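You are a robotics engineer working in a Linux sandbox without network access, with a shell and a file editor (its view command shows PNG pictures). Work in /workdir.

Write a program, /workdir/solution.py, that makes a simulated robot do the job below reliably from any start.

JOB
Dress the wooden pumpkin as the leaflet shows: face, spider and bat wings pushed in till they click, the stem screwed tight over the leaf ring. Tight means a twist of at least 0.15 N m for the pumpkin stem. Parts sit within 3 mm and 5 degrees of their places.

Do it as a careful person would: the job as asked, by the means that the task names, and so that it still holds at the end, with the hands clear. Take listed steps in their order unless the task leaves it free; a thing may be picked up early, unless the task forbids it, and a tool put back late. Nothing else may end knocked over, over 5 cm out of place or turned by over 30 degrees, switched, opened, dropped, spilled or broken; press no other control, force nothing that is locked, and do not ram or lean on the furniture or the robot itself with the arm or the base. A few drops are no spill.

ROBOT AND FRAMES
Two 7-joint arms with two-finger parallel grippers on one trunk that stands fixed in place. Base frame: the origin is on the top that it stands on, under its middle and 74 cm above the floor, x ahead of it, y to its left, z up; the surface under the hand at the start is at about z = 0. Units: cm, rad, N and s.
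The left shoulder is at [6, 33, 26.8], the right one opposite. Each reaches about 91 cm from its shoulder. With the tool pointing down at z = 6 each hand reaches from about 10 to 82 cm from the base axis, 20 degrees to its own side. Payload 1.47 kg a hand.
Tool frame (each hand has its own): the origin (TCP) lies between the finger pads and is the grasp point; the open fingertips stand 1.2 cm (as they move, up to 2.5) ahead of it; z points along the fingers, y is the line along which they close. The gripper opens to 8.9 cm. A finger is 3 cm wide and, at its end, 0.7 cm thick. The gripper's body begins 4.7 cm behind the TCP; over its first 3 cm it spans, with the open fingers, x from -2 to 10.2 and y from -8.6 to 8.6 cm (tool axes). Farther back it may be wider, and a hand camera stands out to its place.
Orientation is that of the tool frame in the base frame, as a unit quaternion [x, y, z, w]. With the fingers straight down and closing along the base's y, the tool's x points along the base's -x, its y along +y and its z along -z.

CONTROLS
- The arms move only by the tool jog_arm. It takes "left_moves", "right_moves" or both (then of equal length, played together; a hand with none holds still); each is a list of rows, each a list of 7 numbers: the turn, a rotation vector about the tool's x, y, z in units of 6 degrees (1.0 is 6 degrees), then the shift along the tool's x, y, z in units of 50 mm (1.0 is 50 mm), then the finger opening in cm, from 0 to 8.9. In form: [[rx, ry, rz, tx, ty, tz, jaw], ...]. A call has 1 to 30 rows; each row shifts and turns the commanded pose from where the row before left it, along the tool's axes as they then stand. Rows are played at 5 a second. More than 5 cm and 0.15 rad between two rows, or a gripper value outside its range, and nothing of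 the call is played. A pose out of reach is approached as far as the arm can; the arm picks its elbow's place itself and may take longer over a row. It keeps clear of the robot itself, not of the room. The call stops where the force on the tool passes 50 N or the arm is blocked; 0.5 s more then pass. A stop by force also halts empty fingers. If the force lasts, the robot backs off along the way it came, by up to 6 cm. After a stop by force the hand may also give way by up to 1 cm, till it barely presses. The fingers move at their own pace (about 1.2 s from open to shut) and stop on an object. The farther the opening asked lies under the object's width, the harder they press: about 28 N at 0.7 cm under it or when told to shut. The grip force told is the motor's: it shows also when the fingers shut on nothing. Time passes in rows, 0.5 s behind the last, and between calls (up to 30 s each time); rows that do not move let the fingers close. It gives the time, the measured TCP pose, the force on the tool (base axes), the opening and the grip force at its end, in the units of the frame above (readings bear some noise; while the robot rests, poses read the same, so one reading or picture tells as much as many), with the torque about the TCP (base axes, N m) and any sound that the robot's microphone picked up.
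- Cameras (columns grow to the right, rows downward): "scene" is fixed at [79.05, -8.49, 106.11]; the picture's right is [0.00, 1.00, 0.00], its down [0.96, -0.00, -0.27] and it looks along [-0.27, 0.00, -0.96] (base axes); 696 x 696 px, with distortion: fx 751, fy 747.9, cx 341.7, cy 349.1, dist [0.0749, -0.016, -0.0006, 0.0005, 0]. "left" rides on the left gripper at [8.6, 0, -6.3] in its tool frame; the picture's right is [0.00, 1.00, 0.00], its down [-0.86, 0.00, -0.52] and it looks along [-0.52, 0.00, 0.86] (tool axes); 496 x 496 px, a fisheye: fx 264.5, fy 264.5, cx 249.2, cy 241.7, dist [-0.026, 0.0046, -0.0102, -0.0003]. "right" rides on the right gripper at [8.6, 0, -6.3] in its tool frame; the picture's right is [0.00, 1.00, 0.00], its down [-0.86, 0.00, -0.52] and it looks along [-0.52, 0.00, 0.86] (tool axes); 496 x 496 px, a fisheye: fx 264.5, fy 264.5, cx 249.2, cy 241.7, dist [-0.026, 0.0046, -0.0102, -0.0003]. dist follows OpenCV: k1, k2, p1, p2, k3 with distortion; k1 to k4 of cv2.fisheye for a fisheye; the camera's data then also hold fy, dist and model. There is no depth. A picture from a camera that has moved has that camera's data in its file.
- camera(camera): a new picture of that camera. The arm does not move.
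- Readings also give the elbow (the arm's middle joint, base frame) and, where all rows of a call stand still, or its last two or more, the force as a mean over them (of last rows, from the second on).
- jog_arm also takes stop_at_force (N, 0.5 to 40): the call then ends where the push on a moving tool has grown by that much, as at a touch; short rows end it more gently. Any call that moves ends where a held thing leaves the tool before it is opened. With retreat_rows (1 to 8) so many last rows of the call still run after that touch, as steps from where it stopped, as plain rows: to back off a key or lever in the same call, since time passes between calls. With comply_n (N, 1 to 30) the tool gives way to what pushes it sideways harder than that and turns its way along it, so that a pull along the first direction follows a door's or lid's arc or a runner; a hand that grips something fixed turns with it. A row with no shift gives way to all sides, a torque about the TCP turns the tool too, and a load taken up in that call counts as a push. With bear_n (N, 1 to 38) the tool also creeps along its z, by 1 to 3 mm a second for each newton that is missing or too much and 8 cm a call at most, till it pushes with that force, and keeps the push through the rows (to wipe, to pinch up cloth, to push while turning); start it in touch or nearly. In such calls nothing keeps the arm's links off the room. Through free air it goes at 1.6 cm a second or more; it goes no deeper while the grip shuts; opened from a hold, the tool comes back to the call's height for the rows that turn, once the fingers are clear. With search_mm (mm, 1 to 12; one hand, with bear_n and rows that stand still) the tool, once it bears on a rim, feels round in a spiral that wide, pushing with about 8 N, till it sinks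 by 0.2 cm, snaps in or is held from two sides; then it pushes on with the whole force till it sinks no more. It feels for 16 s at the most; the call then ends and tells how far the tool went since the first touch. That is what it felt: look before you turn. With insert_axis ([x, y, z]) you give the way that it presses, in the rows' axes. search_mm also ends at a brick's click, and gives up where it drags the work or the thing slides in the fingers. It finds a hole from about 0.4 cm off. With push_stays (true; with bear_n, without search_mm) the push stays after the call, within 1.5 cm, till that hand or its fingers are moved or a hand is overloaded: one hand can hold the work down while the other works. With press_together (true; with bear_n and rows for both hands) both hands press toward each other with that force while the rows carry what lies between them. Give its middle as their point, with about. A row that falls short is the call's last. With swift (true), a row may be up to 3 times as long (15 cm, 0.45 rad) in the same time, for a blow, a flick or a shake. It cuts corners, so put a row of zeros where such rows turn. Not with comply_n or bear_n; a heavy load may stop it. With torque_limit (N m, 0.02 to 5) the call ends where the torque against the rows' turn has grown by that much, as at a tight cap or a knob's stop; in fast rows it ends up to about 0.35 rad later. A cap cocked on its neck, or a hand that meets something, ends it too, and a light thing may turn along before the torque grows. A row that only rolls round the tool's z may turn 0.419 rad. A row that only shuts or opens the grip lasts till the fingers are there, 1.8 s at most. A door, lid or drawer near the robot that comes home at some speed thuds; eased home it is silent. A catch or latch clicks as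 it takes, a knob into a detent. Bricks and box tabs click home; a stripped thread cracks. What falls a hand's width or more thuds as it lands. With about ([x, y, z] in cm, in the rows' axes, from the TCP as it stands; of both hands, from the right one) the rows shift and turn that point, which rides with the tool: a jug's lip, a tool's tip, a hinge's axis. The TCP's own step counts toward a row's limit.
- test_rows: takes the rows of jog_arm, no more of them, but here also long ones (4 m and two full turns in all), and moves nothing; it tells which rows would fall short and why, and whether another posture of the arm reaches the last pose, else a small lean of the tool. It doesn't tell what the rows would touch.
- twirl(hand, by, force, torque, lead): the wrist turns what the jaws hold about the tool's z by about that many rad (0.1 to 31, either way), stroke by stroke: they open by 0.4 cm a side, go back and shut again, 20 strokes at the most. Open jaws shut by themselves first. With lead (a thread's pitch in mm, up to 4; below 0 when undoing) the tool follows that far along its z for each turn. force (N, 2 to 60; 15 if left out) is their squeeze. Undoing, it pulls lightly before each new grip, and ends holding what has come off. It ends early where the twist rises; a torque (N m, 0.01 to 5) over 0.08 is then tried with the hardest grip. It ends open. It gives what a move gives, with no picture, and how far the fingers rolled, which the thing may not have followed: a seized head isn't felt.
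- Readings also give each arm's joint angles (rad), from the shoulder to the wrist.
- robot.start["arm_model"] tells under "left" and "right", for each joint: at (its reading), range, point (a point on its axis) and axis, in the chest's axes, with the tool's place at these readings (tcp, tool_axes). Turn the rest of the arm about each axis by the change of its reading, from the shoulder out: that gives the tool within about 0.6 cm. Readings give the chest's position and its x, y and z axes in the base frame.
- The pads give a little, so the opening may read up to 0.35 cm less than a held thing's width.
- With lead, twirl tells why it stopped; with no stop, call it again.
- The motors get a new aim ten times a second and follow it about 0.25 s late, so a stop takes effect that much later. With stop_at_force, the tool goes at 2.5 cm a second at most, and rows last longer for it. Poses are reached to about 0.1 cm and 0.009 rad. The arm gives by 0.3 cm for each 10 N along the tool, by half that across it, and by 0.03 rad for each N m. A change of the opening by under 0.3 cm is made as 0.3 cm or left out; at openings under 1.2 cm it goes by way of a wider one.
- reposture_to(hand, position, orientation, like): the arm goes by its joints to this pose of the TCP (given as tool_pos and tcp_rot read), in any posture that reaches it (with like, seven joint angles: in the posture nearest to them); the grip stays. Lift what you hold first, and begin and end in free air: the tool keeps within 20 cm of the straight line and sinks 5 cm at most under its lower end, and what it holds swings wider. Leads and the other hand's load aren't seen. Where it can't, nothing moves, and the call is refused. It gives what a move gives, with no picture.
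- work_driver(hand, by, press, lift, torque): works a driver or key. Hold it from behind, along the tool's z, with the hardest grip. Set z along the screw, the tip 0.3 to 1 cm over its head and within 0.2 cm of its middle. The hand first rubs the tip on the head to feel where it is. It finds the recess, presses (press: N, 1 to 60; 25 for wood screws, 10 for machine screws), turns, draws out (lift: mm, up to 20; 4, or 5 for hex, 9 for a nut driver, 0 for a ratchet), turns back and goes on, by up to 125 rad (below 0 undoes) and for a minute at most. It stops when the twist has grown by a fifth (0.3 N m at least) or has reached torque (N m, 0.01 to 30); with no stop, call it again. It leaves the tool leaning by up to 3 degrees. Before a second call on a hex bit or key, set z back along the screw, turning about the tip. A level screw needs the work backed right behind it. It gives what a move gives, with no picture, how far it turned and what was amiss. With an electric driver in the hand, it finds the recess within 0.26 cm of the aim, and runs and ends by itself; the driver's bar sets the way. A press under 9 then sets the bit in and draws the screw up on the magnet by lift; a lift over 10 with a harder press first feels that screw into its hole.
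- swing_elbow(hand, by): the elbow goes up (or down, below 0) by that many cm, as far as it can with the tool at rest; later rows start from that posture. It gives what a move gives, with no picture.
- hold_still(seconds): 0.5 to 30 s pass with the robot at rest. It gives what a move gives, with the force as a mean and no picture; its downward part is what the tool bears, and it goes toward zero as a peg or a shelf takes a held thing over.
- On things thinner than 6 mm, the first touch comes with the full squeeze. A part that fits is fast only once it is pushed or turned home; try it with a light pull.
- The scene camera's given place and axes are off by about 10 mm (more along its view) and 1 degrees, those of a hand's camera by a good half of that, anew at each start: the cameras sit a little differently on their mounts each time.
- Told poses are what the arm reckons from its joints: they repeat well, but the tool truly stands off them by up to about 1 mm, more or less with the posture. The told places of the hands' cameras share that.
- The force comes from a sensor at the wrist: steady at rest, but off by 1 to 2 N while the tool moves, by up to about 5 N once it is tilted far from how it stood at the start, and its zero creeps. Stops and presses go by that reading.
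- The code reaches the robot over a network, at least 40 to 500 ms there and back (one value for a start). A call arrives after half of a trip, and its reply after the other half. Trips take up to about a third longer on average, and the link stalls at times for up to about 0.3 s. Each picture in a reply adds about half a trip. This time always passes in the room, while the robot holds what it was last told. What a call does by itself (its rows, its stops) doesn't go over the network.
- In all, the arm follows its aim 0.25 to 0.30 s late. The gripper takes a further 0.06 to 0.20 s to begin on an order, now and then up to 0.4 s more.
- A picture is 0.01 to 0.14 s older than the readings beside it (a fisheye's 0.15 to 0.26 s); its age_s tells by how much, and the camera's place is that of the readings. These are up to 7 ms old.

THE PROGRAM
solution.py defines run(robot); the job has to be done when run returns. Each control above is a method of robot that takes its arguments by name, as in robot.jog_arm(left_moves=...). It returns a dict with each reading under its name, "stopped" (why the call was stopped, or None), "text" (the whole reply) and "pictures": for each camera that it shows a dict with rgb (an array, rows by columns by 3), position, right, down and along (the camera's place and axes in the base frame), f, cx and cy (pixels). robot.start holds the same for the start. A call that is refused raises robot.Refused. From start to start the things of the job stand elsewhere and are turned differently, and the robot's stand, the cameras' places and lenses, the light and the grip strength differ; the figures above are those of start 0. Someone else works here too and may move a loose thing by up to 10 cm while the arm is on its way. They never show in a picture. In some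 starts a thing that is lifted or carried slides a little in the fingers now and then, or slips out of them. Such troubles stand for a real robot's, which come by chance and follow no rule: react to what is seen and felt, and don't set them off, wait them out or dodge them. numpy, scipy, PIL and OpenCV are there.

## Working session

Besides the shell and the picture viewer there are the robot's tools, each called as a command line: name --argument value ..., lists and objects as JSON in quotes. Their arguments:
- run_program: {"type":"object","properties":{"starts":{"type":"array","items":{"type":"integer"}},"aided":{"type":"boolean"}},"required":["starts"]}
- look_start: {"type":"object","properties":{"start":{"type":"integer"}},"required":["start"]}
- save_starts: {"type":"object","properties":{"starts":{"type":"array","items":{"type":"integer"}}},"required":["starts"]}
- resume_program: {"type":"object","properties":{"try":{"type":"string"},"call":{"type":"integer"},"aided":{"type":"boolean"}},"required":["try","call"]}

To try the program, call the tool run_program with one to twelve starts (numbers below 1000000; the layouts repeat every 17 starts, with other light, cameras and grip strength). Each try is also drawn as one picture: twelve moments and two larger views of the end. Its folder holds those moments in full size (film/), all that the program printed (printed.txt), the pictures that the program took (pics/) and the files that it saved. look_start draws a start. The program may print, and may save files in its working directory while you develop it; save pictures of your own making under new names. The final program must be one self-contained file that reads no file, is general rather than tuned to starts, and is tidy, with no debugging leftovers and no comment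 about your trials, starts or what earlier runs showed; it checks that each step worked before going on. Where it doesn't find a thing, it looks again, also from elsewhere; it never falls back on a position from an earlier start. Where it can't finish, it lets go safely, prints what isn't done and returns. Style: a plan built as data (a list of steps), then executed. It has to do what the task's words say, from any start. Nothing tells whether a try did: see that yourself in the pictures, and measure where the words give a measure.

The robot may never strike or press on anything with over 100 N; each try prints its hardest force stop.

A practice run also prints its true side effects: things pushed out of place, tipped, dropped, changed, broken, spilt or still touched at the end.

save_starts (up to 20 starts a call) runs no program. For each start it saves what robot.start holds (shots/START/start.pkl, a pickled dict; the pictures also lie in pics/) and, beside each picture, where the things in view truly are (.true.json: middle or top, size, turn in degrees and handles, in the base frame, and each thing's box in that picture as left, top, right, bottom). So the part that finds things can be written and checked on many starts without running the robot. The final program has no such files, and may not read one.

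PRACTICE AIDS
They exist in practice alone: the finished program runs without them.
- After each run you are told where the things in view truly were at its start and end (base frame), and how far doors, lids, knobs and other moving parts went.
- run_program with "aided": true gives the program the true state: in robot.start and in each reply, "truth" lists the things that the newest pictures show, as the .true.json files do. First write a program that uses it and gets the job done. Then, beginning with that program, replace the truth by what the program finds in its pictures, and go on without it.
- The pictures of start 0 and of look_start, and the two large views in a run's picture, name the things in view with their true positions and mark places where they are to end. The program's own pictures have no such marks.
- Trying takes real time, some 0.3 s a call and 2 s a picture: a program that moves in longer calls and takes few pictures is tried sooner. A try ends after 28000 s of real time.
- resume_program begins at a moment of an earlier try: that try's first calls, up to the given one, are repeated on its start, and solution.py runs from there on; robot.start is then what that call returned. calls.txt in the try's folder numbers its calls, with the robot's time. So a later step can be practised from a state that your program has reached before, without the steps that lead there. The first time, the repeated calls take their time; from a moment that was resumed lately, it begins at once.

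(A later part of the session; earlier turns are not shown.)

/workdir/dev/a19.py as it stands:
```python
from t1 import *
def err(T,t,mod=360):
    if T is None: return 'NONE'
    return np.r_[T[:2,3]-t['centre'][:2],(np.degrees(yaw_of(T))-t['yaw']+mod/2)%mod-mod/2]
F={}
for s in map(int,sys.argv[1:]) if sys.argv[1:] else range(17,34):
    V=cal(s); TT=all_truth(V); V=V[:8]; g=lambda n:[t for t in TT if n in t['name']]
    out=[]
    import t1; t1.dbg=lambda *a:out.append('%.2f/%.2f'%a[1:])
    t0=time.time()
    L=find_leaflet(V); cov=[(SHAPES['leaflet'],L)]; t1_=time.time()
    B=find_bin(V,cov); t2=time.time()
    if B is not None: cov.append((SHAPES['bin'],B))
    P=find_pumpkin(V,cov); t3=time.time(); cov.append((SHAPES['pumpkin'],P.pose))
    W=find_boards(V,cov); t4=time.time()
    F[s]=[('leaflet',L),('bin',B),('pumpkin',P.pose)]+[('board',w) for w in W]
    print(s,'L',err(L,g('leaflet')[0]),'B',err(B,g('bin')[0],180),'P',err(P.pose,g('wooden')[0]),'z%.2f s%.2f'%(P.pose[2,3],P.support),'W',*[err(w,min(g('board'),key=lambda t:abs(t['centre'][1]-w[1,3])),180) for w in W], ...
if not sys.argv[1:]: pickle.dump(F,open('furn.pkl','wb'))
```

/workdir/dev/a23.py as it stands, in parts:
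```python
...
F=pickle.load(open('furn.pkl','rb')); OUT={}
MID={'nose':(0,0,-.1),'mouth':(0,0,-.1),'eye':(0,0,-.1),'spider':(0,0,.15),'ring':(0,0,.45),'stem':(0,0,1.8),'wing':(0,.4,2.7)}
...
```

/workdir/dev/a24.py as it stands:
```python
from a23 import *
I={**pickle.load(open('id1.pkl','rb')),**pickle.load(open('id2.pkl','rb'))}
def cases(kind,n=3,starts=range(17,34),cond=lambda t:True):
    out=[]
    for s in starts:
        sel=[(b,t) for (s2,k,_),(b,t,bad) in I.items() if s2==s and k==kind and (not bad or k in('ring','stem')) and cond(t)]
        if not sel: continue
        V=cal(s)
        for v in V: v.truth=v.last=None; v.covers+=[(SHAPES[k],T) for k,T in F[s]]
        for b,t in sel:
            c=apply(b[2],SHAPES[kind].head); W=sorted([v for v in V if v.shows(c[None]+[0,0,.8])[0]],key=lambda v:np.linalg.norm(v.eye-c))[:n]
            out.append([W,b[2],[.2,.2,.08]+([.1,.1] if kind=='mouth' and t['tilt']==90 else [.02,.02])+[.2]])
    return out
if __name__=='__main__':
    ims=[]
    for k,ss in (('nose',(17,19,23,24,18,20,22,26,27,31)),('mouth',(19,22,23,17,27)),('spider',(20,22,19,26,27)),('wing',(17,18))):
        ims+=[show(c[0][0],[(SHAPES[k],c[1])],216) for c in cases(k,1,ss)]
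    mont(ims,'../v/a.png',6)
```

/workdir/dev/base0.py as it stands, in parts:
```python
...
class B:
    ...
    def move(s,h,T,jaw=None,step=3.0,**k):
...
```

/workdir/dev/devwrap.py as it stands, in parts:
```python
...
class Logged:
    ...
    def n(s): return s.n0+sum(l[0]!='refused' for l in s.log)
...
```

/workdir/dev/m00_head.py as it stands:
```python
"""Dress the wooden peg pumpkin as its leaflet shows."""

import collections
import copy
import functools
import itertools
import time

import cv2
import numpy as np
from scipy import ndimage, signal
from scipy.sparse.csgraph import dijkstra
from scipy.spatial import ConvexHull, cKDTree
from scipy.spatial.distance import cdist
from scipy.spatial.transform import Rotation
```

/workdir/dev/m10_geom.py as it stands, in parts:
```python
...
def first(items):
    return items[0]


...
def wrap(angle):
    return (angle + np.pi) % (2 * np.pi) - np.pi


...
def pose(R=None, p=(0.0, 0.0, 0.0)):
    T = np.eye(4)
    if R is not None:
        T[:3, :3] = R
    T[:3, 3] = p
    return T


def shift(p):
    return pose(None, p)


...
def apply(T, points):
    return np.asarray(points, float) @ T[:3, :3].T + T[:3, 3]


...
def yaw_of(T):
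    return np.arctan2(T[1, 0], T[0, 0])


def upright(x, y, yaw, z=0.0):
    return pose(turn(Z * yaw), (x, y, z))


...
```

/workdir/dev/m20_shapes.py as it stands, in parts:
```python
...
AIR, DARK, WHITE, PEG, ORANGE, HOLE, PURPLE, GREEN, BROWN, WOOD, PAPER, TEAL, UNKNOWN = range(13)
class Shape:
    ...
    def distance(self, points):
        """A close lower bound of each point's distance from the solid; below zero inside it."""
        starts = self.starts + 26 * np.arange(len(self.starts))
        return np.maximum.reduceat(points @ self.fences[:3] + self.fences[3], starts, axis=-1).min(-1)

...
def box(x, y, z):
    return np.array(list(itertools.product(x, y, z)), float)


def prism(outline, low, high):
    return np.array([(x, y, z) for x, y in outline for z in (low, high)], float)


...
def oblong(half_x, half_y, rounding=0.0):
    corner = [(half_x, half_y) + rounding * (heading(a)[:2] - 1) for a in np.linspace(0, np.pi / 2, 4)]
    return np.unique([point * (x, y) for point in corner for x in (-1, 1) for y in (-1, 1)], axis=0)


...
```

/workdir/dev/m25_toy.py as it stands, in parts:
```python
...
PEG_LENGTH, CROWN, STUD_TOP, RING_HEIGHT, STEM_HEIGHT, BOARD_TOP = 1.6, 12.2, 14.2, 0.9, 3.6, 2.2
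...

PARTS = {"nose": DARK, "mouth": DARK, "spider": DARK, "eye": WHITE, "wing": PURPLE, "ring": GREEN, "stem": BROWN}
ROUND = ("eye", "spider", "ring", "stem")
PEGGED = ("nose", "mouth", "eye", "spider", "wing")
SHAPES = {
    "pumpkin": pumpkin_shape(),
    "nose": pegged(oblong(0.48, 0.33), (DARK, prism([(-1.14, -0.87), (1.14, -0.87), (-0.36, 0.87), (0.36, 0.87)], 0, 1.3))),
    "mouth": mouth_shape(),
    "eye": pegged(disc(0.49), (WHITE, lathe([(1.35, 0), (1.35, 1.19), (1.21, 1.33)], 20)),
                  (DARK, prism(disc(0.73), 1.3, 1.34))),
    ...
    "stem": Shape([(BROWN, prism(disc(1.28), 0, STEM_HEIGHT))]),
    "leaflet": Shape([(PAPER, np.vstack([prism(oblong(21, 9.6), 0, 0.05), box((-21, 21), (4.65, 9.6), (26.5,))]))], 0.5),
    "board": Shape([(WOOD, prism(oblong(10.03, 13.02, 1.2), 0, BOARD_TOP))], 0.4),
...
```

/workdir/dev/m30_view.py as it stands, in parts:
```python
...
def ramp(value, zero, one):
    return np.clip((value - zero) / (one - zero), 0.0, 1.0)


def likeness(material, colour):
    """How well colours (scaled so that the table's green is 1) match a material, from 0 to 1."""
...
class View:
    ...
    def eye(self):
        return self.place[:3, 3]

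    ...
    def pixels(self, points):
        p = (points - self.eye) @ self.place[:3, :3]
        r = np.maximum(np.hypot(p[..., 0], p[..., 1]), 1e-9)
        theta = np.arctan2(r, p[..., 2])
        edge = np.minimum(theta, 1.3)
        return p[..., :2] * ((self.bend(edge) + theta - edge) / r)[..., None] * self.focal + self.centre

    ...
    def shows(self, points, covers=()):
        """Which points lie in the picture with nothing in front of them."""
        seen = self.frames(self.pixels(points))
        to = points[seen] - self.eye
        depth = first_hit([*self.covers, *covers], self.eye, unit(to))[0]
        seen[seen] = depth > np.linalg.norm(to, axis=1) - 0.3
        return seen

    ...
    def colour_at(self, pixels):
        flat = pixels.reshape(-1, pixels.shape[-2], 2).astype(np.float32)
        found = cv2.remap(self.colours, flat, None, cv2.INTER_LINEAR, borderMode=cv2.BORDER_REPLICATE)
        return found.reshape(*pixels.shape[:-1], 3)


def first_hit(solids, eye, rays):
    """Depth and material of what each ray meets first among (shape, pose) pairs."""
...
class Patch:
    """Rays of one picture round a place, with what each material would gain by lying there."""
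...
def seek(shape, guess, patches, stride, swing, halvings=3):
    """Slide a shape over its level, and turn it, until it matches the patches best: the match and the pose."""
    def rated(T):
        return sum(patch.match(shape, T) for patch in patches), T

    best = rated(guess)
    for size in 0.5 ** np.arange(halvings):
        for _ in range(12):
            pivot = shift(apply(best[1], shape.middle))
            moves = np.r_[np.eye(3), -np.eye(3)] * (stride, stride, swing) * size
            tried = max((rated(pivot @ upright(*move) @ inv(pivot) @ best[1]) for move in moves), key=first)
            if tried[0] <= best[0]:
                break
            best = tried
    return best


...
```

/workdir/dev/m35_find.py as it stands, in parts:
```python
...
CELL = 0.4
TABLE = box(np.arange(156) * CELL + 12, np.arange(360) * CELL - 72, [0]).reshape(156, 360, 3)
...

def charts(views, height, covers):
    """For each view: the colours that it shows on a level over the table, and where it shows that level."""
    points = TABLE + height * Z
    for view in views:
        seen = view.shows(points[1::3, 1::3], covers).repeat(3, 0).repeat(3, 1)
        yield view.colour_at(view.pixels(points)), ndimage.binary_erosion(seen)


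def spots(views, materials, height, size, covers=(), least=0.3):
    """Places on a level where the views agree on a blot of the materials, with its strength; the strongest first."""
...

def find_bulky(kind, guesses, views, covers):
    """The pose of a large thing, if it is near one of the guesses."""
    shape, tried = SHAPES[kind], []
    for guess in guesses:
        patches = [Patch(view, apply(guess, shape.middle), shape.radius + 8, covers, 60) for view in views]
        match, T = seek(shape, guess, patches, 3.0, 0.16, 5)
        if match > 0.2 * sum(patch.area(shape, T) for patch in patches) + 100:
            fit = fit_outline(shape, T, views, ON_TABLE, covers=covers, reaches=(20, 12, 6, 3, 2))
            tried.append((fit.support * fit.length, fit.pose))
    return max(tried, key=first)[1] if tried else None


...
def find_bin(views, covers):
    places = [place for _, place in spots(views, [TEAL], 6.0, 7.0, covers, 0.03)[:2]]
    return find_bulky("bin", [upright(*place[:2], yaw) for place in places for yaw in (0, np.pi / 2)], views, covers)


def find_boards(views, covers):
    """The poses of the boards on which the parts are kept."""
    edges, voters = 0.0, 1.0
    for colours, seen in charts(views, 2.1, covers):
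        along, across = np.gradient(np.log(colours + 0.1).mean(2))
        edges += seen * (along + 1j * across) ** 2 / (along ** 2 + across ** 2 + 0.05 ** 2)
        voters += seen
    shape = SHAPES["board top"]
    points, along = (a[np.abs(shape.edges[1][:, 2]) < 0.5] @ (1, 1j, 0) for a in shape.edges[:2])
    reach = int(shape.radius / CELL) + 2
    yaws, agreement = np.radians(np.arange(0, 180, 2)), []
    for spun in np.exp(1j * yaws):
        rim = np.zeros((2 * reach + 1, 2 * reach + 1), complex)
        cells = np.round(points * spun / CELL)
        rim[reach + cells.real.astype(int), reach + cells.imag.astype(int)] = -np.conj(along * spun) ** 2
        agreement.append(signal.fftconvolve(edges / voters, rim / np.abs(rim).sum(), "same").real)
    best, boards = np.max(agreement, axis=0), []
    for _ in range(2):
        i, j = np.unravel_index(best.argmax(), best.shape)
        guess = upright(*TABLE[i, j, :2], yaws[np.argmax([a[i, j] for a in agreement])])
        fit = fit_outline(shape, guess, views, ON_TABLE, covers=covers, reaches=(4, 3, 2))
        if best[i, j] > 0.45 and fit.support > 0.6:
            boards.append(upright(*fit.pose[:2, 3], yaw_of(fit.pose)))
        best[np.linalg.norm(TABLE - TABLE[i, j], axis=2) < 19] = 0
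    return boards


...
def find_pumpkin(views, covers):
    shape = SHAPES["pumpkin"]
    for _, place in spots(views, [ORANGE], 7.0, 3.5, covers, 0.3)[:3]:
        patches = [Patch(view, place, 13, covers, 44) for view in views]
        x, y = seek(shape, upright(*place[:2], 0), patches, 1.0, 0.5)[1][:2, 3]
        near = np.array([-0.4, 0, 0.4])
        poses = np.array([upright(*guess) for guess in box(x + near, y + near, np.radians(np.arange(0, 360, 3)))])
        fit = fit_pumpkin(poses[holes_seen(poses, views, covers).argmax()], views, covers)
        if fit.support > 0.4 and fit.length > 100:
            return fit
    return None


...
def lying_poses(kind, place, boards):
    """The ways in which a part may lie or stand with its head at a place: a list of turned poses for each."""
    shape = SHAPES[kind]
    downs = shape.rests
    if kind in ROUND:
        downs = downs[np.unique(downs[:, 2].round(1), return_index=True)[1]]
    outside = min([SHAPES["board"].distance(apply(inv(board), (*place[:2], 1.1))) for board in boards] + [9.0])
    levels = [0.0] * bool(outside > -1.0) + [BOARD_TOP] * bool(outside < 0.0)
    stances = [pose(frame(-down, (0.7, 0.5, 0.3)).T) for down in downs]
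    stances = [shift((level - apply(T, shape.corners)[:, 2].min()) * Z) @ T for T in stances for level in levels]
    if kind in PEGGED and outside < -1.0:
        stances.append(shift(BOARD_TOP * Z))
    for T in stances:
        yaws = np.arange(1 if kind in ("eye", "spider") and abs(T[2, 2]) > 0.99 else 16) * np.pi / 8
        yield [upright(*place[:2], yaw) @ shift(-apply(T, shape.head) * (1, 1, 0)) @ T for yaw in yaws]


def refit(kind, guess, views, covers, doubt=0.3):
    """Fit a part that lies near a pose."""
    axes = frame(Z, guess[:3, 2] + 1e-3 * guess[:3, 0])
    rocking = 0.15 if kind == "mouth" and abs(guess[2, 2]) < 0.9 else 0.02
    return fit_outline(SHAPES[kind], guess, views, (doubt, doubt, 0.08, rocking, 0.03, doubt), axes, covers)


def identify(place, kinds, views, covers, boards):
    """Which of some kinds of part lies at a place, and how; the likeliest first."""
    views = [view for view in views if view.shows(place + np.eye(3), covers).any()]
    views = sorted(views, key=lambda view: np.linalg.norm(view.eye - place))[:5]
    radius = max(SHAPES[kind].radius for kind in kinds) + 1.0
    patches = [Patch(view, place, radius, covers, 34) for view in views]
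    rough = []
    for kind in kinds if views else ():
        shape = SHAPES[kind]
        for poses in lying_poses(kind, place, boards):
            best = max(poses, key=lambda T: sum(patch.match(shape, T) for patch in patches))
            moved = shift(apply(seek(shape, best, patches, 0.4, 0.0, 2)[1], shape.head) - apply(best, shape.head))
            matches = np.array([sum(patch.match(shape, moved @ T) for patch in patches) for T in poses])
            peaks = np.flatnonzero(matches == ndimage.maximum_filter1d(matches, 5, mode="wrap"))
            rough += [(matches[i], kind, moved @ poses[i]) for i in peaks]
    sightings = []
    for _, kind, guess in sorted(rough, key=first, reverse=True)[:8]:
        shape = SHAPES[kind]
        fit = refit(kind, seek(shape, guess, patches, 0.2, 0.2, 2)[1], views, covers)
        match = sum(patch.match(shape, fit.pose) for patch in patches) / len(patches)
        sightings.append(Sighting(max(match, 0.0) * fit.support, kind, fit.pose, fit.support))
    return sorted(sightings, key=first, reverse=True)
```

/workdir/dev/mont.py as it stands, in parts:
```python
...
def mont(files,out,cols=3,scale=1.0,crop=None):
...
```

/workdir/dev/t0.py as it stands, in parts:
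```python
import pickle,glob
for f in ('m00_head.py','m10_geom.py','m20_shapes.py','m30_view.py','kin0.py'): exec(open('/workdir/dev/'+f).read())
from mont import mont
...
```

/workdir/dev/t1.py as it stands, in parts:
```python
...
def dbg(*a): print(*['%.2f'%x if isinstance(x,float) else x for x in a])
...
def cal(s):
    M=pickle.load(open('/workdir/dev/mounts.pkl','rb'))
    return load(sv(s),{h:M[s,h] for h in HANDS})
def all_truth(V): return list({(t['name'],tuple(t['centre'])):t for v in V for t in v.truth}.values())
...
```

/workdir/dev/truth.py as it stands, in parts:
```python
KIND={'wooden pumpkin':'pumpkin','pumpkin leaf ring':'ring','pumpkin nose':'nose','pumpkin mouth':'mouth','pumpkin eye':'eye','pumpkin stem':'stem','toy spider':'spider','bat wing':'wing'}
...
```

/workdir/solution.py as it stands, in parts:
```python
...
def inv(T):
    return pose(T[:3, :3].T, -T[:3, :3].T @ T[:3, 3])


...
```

View /workdir/v/a.png

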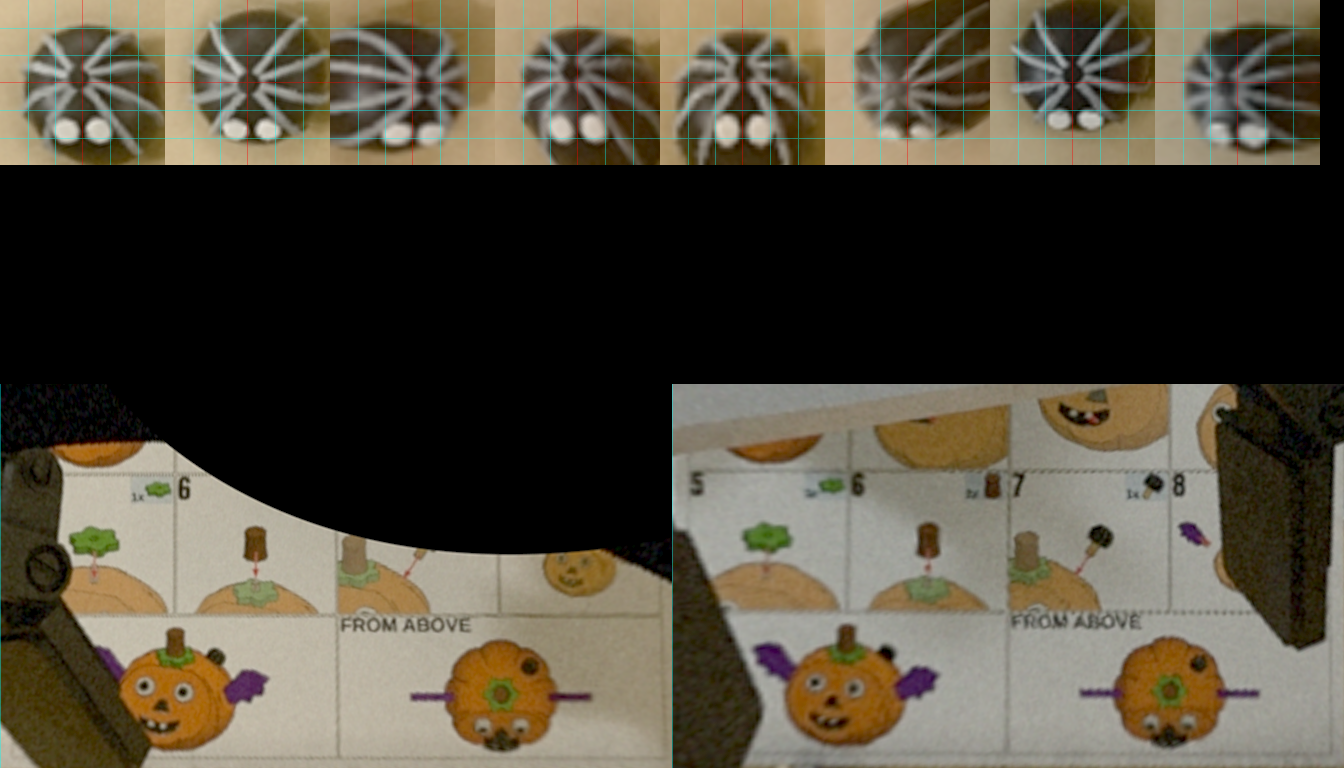

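```bash
cd /workdir/dev; sed -i 's/^from scipy.sparse.csgraph/from scipy.optimize import linear_sum_assignment\nfrom scipy.sparse.csgraph/' m00_head.py; cat >> m35_find.py <<'E'


def find_parts(wanted, views, covers, boards):
    """A sighting, or None, for each of the wanted kinds."""
    options = []
    for material in {PARTS[kind] for kind in wanted}:
        kinds = [kind for kind in wanted if PARTS[kind] == material]
        materials = [material, DARK] if material == WHITE else [material]
        heights = (0.9, 3.1, 5.5) if material == PURPLE else (0.9, 3.1)
        found = [spot for height in heights for spot in spots(views, materials, height, 0.6, covers, 0.12)]
        places = []
        for _, place in sorted(found, key=first, reverse=True):
            if all(np.linalg.norm((place - taken)[:2]) > 2.0 for taken in places):
                places.append(place)
        dbg('spots',material,len(places))
        for place in places[:len(kinds) + 7]:
            seen = identify(place, set(kinds), views, [*covers, *[(SHAPES["board"], T) for T in boards]], boards)
            options.append([next((each for each in seen if each.kind == kind), None) for kind in wanted])
    merits = np.array([[each.merit if each else 0.0 for each in row] for row in options]).reshape(-1, len(wanted))
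    result = [None] * len(wanted)
    for row, column in zip(*linear_sum_assignment(merits, maximize=True)):
        if merits[row, column] > 0.1:
            result[column] = options[row][column]
    dbg('merits',merits)
    return result
E
python - <<'E'
s=open('m35_find.py').read()
s=s.replace('''    if kind in ROUND:
        downs = downs[np.unique(downs[:, 2].round(1), return_index=True)[1]]
''','''    if kind in ROUND:
        downs = downs[np.unique(downs[:, 2].round(1), return_index=True)[1]]
    if kind not in PEGGED:
        downs = downs[downs[:, 2] < 0.5]
''')
s=s.replace('''            best = max(poses, key=lambda T: sum(patch.match(shape, T) for patch in patches))
            moved = shift(apply(seek(shape, best, patches, 0.4, 0.0, 2)[1], shape.head) - apply(best, shape.head))
''','''            best = max(poses, key=lambda T: sum(patch.match(shape, T) for patch in patches))
            match, centred = seek(shape, best, patches, 0.4, 0.0, 2)
            if match < -0.5 * len(patches):
                continue
            moved = centred @ inv(best)
''')
open('m35_find.py','w').write(s)
s=open('m30_view.py').read()
s=s.replace('''            tried = max((rated(pivot @ upright(*move) @ inv(pivot) @ best[1]) for move in moves), key=first)''','''            tried = max((rated(pivot @ upright(*move) @ inv(pivot) @ best[1]) for move in moves if move.any()), key=first)''')
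open('m30_view.py','w').write(s)
E
cat > a27.py <<'E'
from a23 import *
import t1
WANT=['nose','mouth','eye','eye','ring','stem','spider','wing','wing']
for s in map(int,sys.argv[1:]):
    V=cal(s); TT=all_truth(V); cov=[(SHAPES[k],T) for k,T in F[s] if k!='board']; B=[T for k,T in F[s] if k=='board']; out=[]; t1.dbg=lambda *a:out.append(a)
    t0=time.time(); R=find_parts(WANT,V[:8],cov,B); o=[]
    for k,b in zip(WANT,R):
        if b is None: o.append(k+' NONE'); continue
        c=apply(b.pose,MID[k]); t=min([t for t in TT if KIND.get(t['name'])==k],key=lambda t:np.linalg.norm(c-t['centre'])); e=c-t['centre']; tilt=np.degrees(np.arccos(np.clip(b.pose[2,2],-1,1)))
        bad=np.linalg.norm(e)>.45 or abs(tilt-t['tilt'])>8 or (t['tilt']==0 and k not in ROUND and abs(wrap(yaw_of(b.pose)-np.radians(t['yaw'])))>.2)
        o.append('%s %.1f/%.2f'%(k[:2],b.merit,b.support)+(' BAD %s %d>%d'%(e,t['tilt'],tilt) if bad else ''))
    M=out[-1][1]
    print(s,*o,[a[2] for a in out[:-1]],(M.max(1)>.1).sum(),'%.0fs'%(time.time()-t0),flush=True)
E
python a19.py >/dev/null; (python a27.py 17 18 19 20 21 22 23 24 > o1.txt 2>&1 & python a27.py 25 26 27 28 29 30 31 32 33 > o2.txt 2>&1; wait); cat o1.txt o2.txt
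```

```text
17 no 0.8/0.52 BAD [ -3.54 -13.19  -1.1 ] 0>67 mo 3.6/0.86 ey 3.3/0.84 ey 1.6/0.65 ri 13.9/0.85 st 4.9/0.81 sp 0.8/0.45 BAD [-24.32  66.79   0.21] 90>125 wi 8.7/0.84 wi 7.1/0.79 [7, 37, 4, 1, 58] 24 33s
18 no 1.3/0.83 mo 3.4/0.80 ey 1.2/0.36 BAD [-48.5   -1.23   0.39] 64>0 ey 1.1/0.31 BAD [-48.41   2.26   0.4 ] 64>0 ri 13.8/0.85 st 5.0/0.81 sp 1.1/0.61 BAD [ 0.04  1.11 -0.02] 90>90 wi 10.5/0.88 wi 8.0/0.89 [6, 38, 5, 1, 72] 23 31s
19 no 1.3/0.85 mo 3.6/0.87 ey 2.1/0.80 ey 1.1/0.36 BAD [-19.58   3.37  -0.02] 180>0 ri 11.8/0.84 st 4.7/0.78 sp 1.2/0.69 wi 7.6/0.85 wi 10.8/0.85 [5, 29, 6, 1, 73] 23 31s
20 no 0.8/0.73 mo 4.1/0.88 ey 2.4/0.83 ey 1.4/0.44 BAD [-37.67  -8.4    0.02] 180>0 ri 13.4/0.85 st 5.6/0.79 sp 1.1/0.72 wi 9.7/0.89 wi 9.6/0.89 [6, 37, 6, 1, 58] 24 33s
21 no 0.3/0.64 mo 0.7/0.44 BAD [ -49.09 -101.31   -1.14] 0>64 ey 2.7/0.82 ey 1.1/0.35 BAD [-21.48   6.36  -0.02] 180>0 ri 10.3/0.82 st 5.8/0.75 sp 1.1/0.70 wi 11.7/0.87 wi 9.4/0.90 [6, 31, 6, 2, 83] 24 30s
22 no 1.5/0.81 mo 5.8/0.92 ey 4.9/0.93 ey 1.6/0.45 BAD [-45.23  -2.02  -0.59] 0>0 ri 14.0/0.87 st 6.3/0.83 sp 2.5/0.79 wi 9.9/0.91 wi 12.6/0.91 [8, 39, 4, 1, 86] 24 33s
23 no 0.8/0.78 mo 3.8/0.85 ey 2.6/0.79 ey 2.3/0.80 ri 13.8/0.88 st 6.3/0.82 sp 1.2/0.74 wi 9.5/0.88 wi 8.4/0.83 [6, 37, 5, 1, 68] 25 29s
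24 no 0.7/0.74 mo 5.0/0.91 ey 2.6/0.88 ey 2.5/0.85 ri 14.4/0.89 st 5.8/0.78 sp 1.6/0.73 BAD [0.12 0.06 0.06] 90>102 wi 7.7/0.79 wi 10.0/0.91 [6, 29, 5, 1, 60] 23 33s
25 no 1.7/0.82 mo 5.2/0.74 ey 1.5/0.34 BAD [-53.51  -0.14  -0.35] 0>62 ey 4.1/0.95 ri 14.1/0.86 st 5.9/0.77 sp 1.4/0.73 wi 10.3/0.90 wi 9.5/0.88 [7, 34, 5, 1, 69] 23 39s
26 no 0.6/0.37 BAD [-0.28 57.01  2.  ] 90>91 mo 1.6/0.33 BAD [-48.87 -93.26  -0.94] 0>90 ey 1.2/0.33 BAD [-37.95  23.65  -0.36] 180>62 ey 1.4/0.37 BAD [-36.53  23.41   0.  ] 180>0 ri 14.4/0.87 st 6.1/0.83 sp 2.2/0.79 wi 10.6/0.90 wi 9.6/0.91 [8, 39, 5, 1, 84] 24 37s
27 no 1.9/0.81 mo 4.3/0.89 ey 1.4/0.37 BAD [-35.77 -14.48  -0.  ] 180>0 ey 1.3/0.55 BAD [-13.8  -28.84  -0.37] 180>62 ri 13.1/0.85 st 6.2/0.85 sp 1.7/0.71 wi 8.6/0.89 wi 11.4/0.90 [6, 40, 6, 2, 103] 24 34s
28 no 1.2/0.73 mouth NONE ey 3.0/0.91 ey 1.0/0.29 BAD [-22.16 -26.3   -0.02] 180>0 ri 12.7/0.87 st 6.6/0.83 sp 1.0/0.70 BAD [ 0.78 -0.14 -0.05] 90>90 wi 10.5/0.84 wi 9.5/0.92 [4, 39, 6, 1, 101] 23 32s
29 no 1.4/0.87 mo 1.9/0.55 BAD [ 0.46 -1.11 -0.25] 90>68 ey 3.6/0.91 ey 3.7/0.93 ri 14.2/0.87 st 5.4/0.78 sp 2.0/0.74 wi 11.1/0.91 wi 8.4/0.88 [10, 33, 5, 1, 76] 27 38s
30 no 1.7/0.88 mo 1.6/0.55 BAD [0.49 0.13 0.89] 0>60 ey 3.4/0.85 ey 0.9/0.29 BAD [-21.52  -0.56   0.39] 63>0 ri 14.5/0.87 st 5.4/0.81 sp 2.3/0.64 wi 9.2/0.88 wi 8.3/0.83 [6, 41, 4, 1, 60] 22 33s
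31 no 1.2/0.85 mo 4.0/0.88 ey 3.1/0.89 ey 1.0/0.47 BAD [-34.34  17.49  -0.03] 180>0 ring NONE st 5.6/0.83 sp 1.5/0.71 wi 9.4/0.91 wi 12.9/0.89 [8, 33, 5, 1, 92] 25 33s
32 no 1.4/0.80 mo 4.0/0.85 ey 1.3/0.33 BAD [-38.64 -14.31   0.02] 180>0 ey 1.3/0.52 BAD [-8.19  0.62  0.01] 180>0 ring NONE st 5.3/0.82 sp 2.8/0.77 wi 12.2/0.89 wi 8.7/0.86 [13, 43, 4, 1, 89] 23 39s
33 no 0.8/0.73 mo 4.4/0.87 ey 1.4/0.38 BAD [-54.14  13.57  -0.37] 180>62 ey 1.1/0.41 BAD [-27.77  29.12  -0.  ] 180>0 ri 11.7/0.80 st 5.4/0.77 sp 1.5/0.73 wi 12.4/0.87 wi 8.4/0.86 [6, 36, 4, 1, 90] 23 32s
```

```bash
cd /workdir/dev; cat > a28.py <<'E'
from a23 import *
ims=[]
for s in map(int,sys.argv[1:]):
    V=cal(s); TT=all_truth(V); V=V[:8]; cov=[(SHAPES[k],T) for k,T in F[s] if k!='board']
    C=list(charts(V,0.9,cov)); n=sum(c[1].astype(float) for c in C)
    mean=sum(c[0]*c[1][...,None] for c in C)/(n[...,None]+1e-3)
    like=np.dstack([sum(likeness(m,c[0])*c[1] for c in C)/(n+.5) for m in (DARK,WHITE)]+[np.minimum(n,4)/8])
    for im in (mean*150,like*255):
        im=cv2.resize(im.clip(0,255).astype(np.uint8),None,fx=2,fy=2)
        for t in TT:
            if KIND.get(t['name']) in ('nose','mouth','eye','spider'): cv2.circle(im,(int((t['centre'][1]+72)*5),int((t['centre'][0]-12)*5)),16,(0,255,255))
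        ims.append(im)
mont(ims,'../v/a.png',2)
E
python a28.py 18 21 26 28
```

```text
(no output)
```

View /workdir/v/a.png

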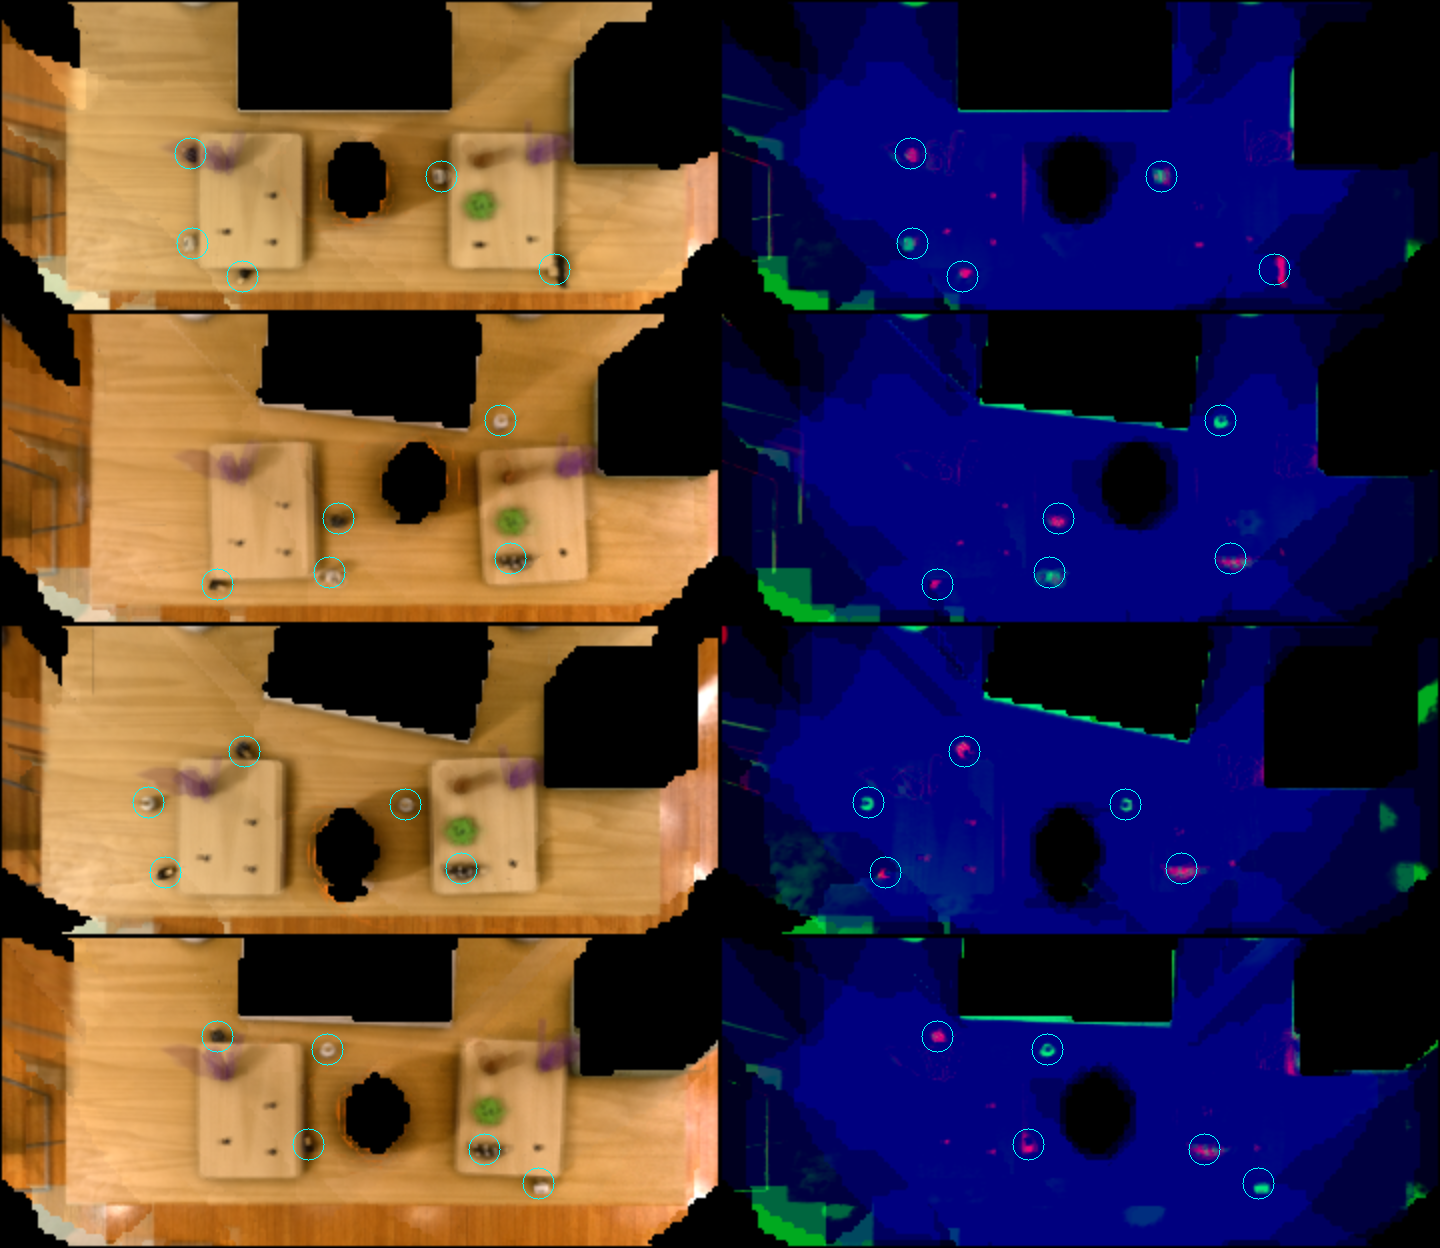

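```bash
cd /workdir/dev; python - <<'E'
s=open('m25_toy.py').read()
s=s.replace('PARTS = {"nose": DARK, "mouth": DARK, "spider": DARK, "eye": WHITE, "wing": PURPLE, "ring": GREEN, "stem": BROWN}','''PARTS = {**dict.fromkeys(("nose", "mouth", "eye", "spider"), (DARK, WHITE)),
         "wing": (PURPLE,), "ring": (GREEN,), "stem": (BROWN,)}''')
s=s.replace("prism(oblong(21, 9.6), 0, 0.05), box((-21, 21), (4.65, 9.6), (26.5,))","prism(oblong(21, 9.65), 0, 0.3), box((-21, 21), (4.3, 9.65), (26.5,))")
open('m25_toy.py','w').write(s)
s=open('m35_find.py').read()
a=s.index("def charts"); b=s.index("def find_bulky")
s=s[:a]+'''def charts(views, points, covers):
    """For each view: the colours that it shows at a grid of points over the table, and which of them it shows."""
    for view in views:
        seen = view.shows(points[1::3, 1::3], covers).repeat(3, 0).repeat(3, 1)
        yield view.colour_at(view.pixels(points)), ndimage.binary_erosion(seen, iterations=2)


def spots(views, materials, points, size, covers, least):
    """Points of a grid where the views agree on a blot of the materials; the plainest first."""
    votes, voters = 0.0, 0.7
    for colours, seen in charts(views, points, covers):
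        votes += seen * np.max([likeness(material, colours) for material in materials], axis=0)
        voters += seen
    inner, outer = (ndimage.gaussian_filter((votes / voters) ** 2, k * size / CELL) for k in (1, 3.5))
    blots = inner - 2 * outer
    peaks = (blots == ndimage.maximum_filter(blots, int(4 * size / CELL) + 1)) & (blots > least)
    return points[peaks][np.argsort(-blots[peaks])]


def beside_boards(points, boards):
    """How far points lie beside the boards, seen from above."""
    flat = points * (1, 1, 0) + BOARD_TOP / 2 * Z
    return np.min([np.full(flat.shape[:-1], 9.0)] + [SHAPES["board"].distance(apply(inv(T), flat)) for T in boards], 0)


'''+s[b:]
s=s.replace("places = [place for _, place in spots(views, [TEAL], 6.0, 7.0, covers, 0.03)[:2]]","places = spots(views, [TEAL], TABLE + 6 * Z, 6.0, covers, 0.01)[:2]")
s=s.replace("charts(views, 2.1, covers)","charts(views, TABLE + 2.1 * Z, covers)")
s=s.replace("for _, place in spots(views, [ORANGE], 7.0, 3.5, covers, 0.3)[:3]:","for place in spots(views, [ORANGE], TABLE + 7 * Z, 4.0, covers, 0.1)[:3]:")
s=s.replace('''min([SHAPES["board"].distance(apply(inv(board), (*place[:2], 1.1))) for board in boards] + [9.0])''','beside_boards(place, boards)')
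s=s.replace("max(match, 0.0) * fit.support,","max(match, 0.0) * ramp(fit.support, 0.35, 1.0),")
a=s.index("    options = []\n"); b=s.index("            seen = identify(")
s=s[:a]+'''    points = TABLE + (0.9 + BOARD_TOP * (beside_boards(TABLE, boards) < 0))[..., None] * Z
    options = []
    for materials in {PARTS[kind] for kind in wanted}:
        kinds = [kind for kind in wanted if PARTS[kind] == materials]
        places = spots(views, materials, points, 0.9, covers, 0.04)
        places = places[(places[:, 0] > 16) & (np.abs(places[:, 1]) < 60)]
        dbg('spots',materials,len(places))
        for place in places[:len(kinds) + 5]:
'''+s[b:]
open('m35_find.py','w').write(s)
E
python a19.py | sed 's/  */ /g' | cut -c1-85; (python a27.py 17 18 19 20 21 22 23 24 > o1.txt 2>&1 & python a27.py 25 26 27 28 29 30 31 32 33 > o2.txt 2>&1; wait); cat o1.txt o2.txt
```

```text
17 L [-0.37 0.02 0.38] B [-0.2 0.13 -0.1 ] P [0.22 0.04 0.49] z-0.11 s0.58 W [-0.06 0
18 L [-0.33 -0.02 0.03] B [-0.09 0.11 -0.03] P [0.05 0.04 0.59] z-0.12 s0.63 W [-0.05
19 L [-0.18 0.12 -0.47] B [0.04 0.14 0. ] P [-0.02 0.09 -0.87] z0.01 s0.66 W [ 0.04 0
20 L [-0.13 0.1 -0.16] B [-0. 0.11 -0. ] P [0.01 0.17 0.1 ] z-0.05 s0.77 W [ 0.07 0.1
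21 L [-0.26 0.05 -0.54] B [ -1.39 0.19 -89.99] P [-0.03 -0.08 0.86] z0.08 s0.50 W [0.
22 L [-0.19 0.09 -0.04] B [-0.11 0.03 -0.1 ] P [ 0.09 -0.03 -0.06] z0.04 s0.81 W [ 0.
23 L [-0.1 -0.1 0.26] B [-0.41 -0.18 -0.4 ] P [0.05 0.01 0.56] z0.02 s0.76 W [ 0.14 -
24 L [-0.25 -0.12 -0.32] B [-0.01 -0.17 -0.16] P [-0.08 0.08 0.64] z0.01 s0.62 W [-0.
25 L [-0.19 0.07 -0.22] B [ 0.2 0.08 -0.11] P [ 0.07 -0.04 -0.28] z-0.09 s0.81 W [-0.
26 L [-0.31 -0.01 0.23] B [-0.27 -0.04 0.01] P [ 0.02 -0.12 0.94] z-0.05 s0.81 W [-0.
27 L [-0.25 0.05 0.44] B [-0.14 0.08 -0.07] P [0.02 0.03 0.56] z0.04 s0.66 W [-0.02 -
28 L [-0.37 -0.04 -0.13] B [ -2. 0.29 -87.81] P [-0.02 -0.03 -0.54] z-0.19 s0.81 W [-
29 L [-0.29 0.11 0.03] B [-0.02 0.17 -0.25] P [0.07 0.15 0.11] z-0.09 s0.67 W [-0.03 
30 L [-0.3 0.03 0.37] B [-0.06 0.12 -0.11] P [-0.15 0.05 -0.14] z-0.08 s0.69 W [-0.01
31 L [-0.33 -0.03 -0.38] B [-0.13 0.29 -0.13] P [-0.08 0.14 -0.11] z-0.07 s0.56 W [-0
32 L [-0.22 -0.01 -0.36] B [-0.22 0.09 -0.15] P [ 0.07 -0.18 0.24] z-0.20 s0.77 W [-0
33 L [-0.33 -0.01 -0.18] B [-0.25 0.14 0.26] P [-0.09 0.03 0.18] z-0.04 s0.72 W [-0.1
17 no 0.5/0.64 mo 3.1/0.86 ey 1.2/0.66 ey 3.4/0.84 ri 12.6/0.85 st 4.3/0.81 sp 0.4/0.54 BAD [ 0.08 -0.17  0.01] 90>105 wi 8.8/0.84 wi 7.0/0.79 [2, 1, 6, 13] 9 23s
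18 no 1.2/0.83 mo 2.8/0.80 ey 0.4/0.67 ey 1.7/0.88 ri 12.7/0.86 st 4.4/0.81 sp 0.8/0.61 BAD [ 0.04  1.11 -0.02] 90>90 wi 10.8/0.88 wi 8.7/0.89 [2, 1, 7, 14] 10 26s
19 no 1.1/0.85 mo 3.6/0.87 ey 1.8/0.80 ey 1.1/0.80 ri 10.5/0.84 st 4.0/0.78 sp 0.9/0.69 wi 7.6/0.86 wi 10.8/0.85 [2, 1, 11, 15] 9 39s
20 no 0.7/0.73 mo 3.7/0.88 ey 1.2/0.78 ey 2.1/0.83 ri 12.1/0.85 st 4.8/0.79 sp 0.9/0.72 wi 10.1/0.89 wi 10.2/0.89 [2, 1, 7, 10] 9 27s
21 no 0.2/0.64 mo 2.5/0.88 ey 2.4/0.81 ey 0.7/0.72 ri 9.1/0.81 st 4.8/0.76 sp 0.9/0.70 wi 11.7/0.87 wi 9.9/0.90 [3, 1, 8, 19] 9 33s
22 no 1.3/0.81 mo 5.4/0.92 ey 4.7/0.94 ey 0.9/0.72 ri 12.9/0.87 st 5.6/0.83 sp 2.1/0.78 wi 13.0/0.90 wi 10.8/0.91 [2, 1, 12, 15] 10 35s
23 no 0.7/0.78 mo 3.5/0.85 ey 2.0/0.80 ey 2.2/0.79 ri 12.8/0.88 st 5.6/0.82 sp 1.0/0.74 wi 9.9/0.88 wi 8.1/0.83 [2, 1, 10, 18] 9 29s
24 no 0.5/0.74 mo 4.9/0.91 ey 2.3/0.85 ey 2.4/0.88 ri 13.3/0.89 st 4.9/0.78 sp 1.3/0.75 wi 10.5/0.92 wi 7.3/0.79 [2, 1, 7, 17] 9 22s
25 no 1.5/0.82 mo 4.1/0.74 ey 0.9/0.64 BAD [ 0.29 -0.06 -0.22] 94>62 ey 4.7/0.95 ri 12.9/0.86 st 4.9/0.77 sp 1.2/0.73 wi 11.2/0.90 wi 9.7/0.88 [2, 1, 7, 16] 9 30s
26 no 0.5/0.82 mo 5.9/0.92 ey 0.2/0.60 ey 0.1/0.68 ri 13.1/0.87 st 5.4/0.83 sp 1.9/0.79 wi 10.8/0.91 wi 11.5/0.90 [2, 1, 11, 18] 9 34s
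27 no 1.7/0.81 mo 3.8/0.90 ey 1.5/0.84 ey 0.8/0.74 ri 12.2/0.85 st 5.6/0.85 sp 1.3/0.71 wi 12.4/0.90 wi 9.1/0.89 [2, 1, 12, 17] 10 39s
28 no 1.0/0.73 mo 2.9/0.84 ey 2.8/0.91 ey 0.8/0.73 ri 11.7/0.87 st 5.9/0.83 sp 0.8/0.70 BAD [ 0.78 -0.14 -0.05] 90>90 wi 10.2/0.92 wi 10.1/0.83 [2, 1, 8, 12] 10 33s
29 no 1.3/0.87 mo 2.2/0.67 BAD [ 0.55 -1.35 -0.  ] 90>88 ey 3.9/0.91 ey 4.1/0.93 ri 13.0/0.87 st 4.6/0.78 sp 1.7/0.74 wi 11.8/0.91 wi 9.1/0.88 [2, 1, 6, 15] 10 27s
30 no 1.6/0.88 mo 5.7/0.92 ey 0.7/0.66 ey 3.1/0.85 ri 13.3/0.87 st 3.9/0.73 sp 1.6/0.64 wi 9.9/0.89 wi 8.6/0.84 [2, 1, 7, 13] 9 24s
31 no 1.1/0.85 mo 3.7/0.88 ey 2.7/0.89 ey 1.9/0.84 ri 12.2/0.86 st 5.1/0.82 sp 1.2/0.72 wi 9.7/0.91 wi 13.2/0.89 [2, 1, 11, 18] 10 33s
32 no 1.2/0.79 mo 3.6/0.85 ey 2.9/0.85 ey 0.8/0.59 ri 11.9/0.83 st 4.6/0.82 sp 2.4/0.78 wi 12.6/0.89 wi 9.0/0.86 [2, 1, 7, 16] 10 28s
33 no 0.6/0.73 mo 4.1/0.87 ey 1.4/0.74 ey 0.8/0.78 ri 10.3/0.80 st 4.6/0.77 sp 1.2/0.71 wi 8.5/0.86 wi 12.9/0.87 [2, 1, 6, 16] 9 27s
```

```bash
cd /workdir/dev; cat > a29.py <<'E'
from a24 import *
import matplotlib; matplotlib.use('Agg'); import matplotlib.pyplot as plt
D={k:[] for k in ('white','wood','peg','dark','spider')}
for k in ('eye','nose','mouth','spider'):
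  for W,T,_ in cases(k,4):
    T=refit(k,T,W,()).pose
    for v in W:
        p=Patch(v,apply(T,SHAPES[k].head),5,(),70); c=v.colour_at(v.pixels(v.eye+p.rays))
        ms=np.array([first_hit([(SHAPES[k],shift(d)@T)],v.eye,p.rays)[1] for d in .2*np.r_[np.eye(3),-np.eye(3)]]); m=np.where((ms==ms[0]).all(0),ms[0],-1)
        far=first_hit(v.covers,v.eye,p.rays)[1]; free=(far==AIR); 
        D['white'].append(c[(m==WHITE)&free]); D['peg'].append(c[(m==PEG)&free]); D['spider' if k=='spider' else 'dark'].append(c[(m==DARK)&free]); D['wood'].append(c[(m==AIR)&(free|(far==WOOD))][::10])
D={k:np.vstack(a) for k,a in D.items()}; pickle.dump(D,open('col2.pkl','wb'))
fig,ax=plt.subplots(1,5,figsize=(15,3.6),sharey=True)
for a,(k,c) in zip(ax,D.items()):
    r,g,b=(c+.04).T; a.hist2d(g,np.log(b/r),70,[(0,1.9),(-2.6,.3)],norm=matplotlib.colors.LogNorm()); a.set_title(k); a.grid(); print(k,len(c),likeness(WHITE,c).mean(),likeness(DARK,c).mean())
plt.tight_layout(); plt.savefig('../v/a.png',dpi=90)
E
python a29.py
```

```text
Traceback (most recent call last):
  File "/workdir/dev/a29.py", line 2, in <module>
    import matplotlib; matplotlib.use('Agg'); import matplotlib.pyplot as plt
    ^^^^^^^^^^^^^^^^^
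ModuleNotFoundError: No module named 'matplotlib'
```

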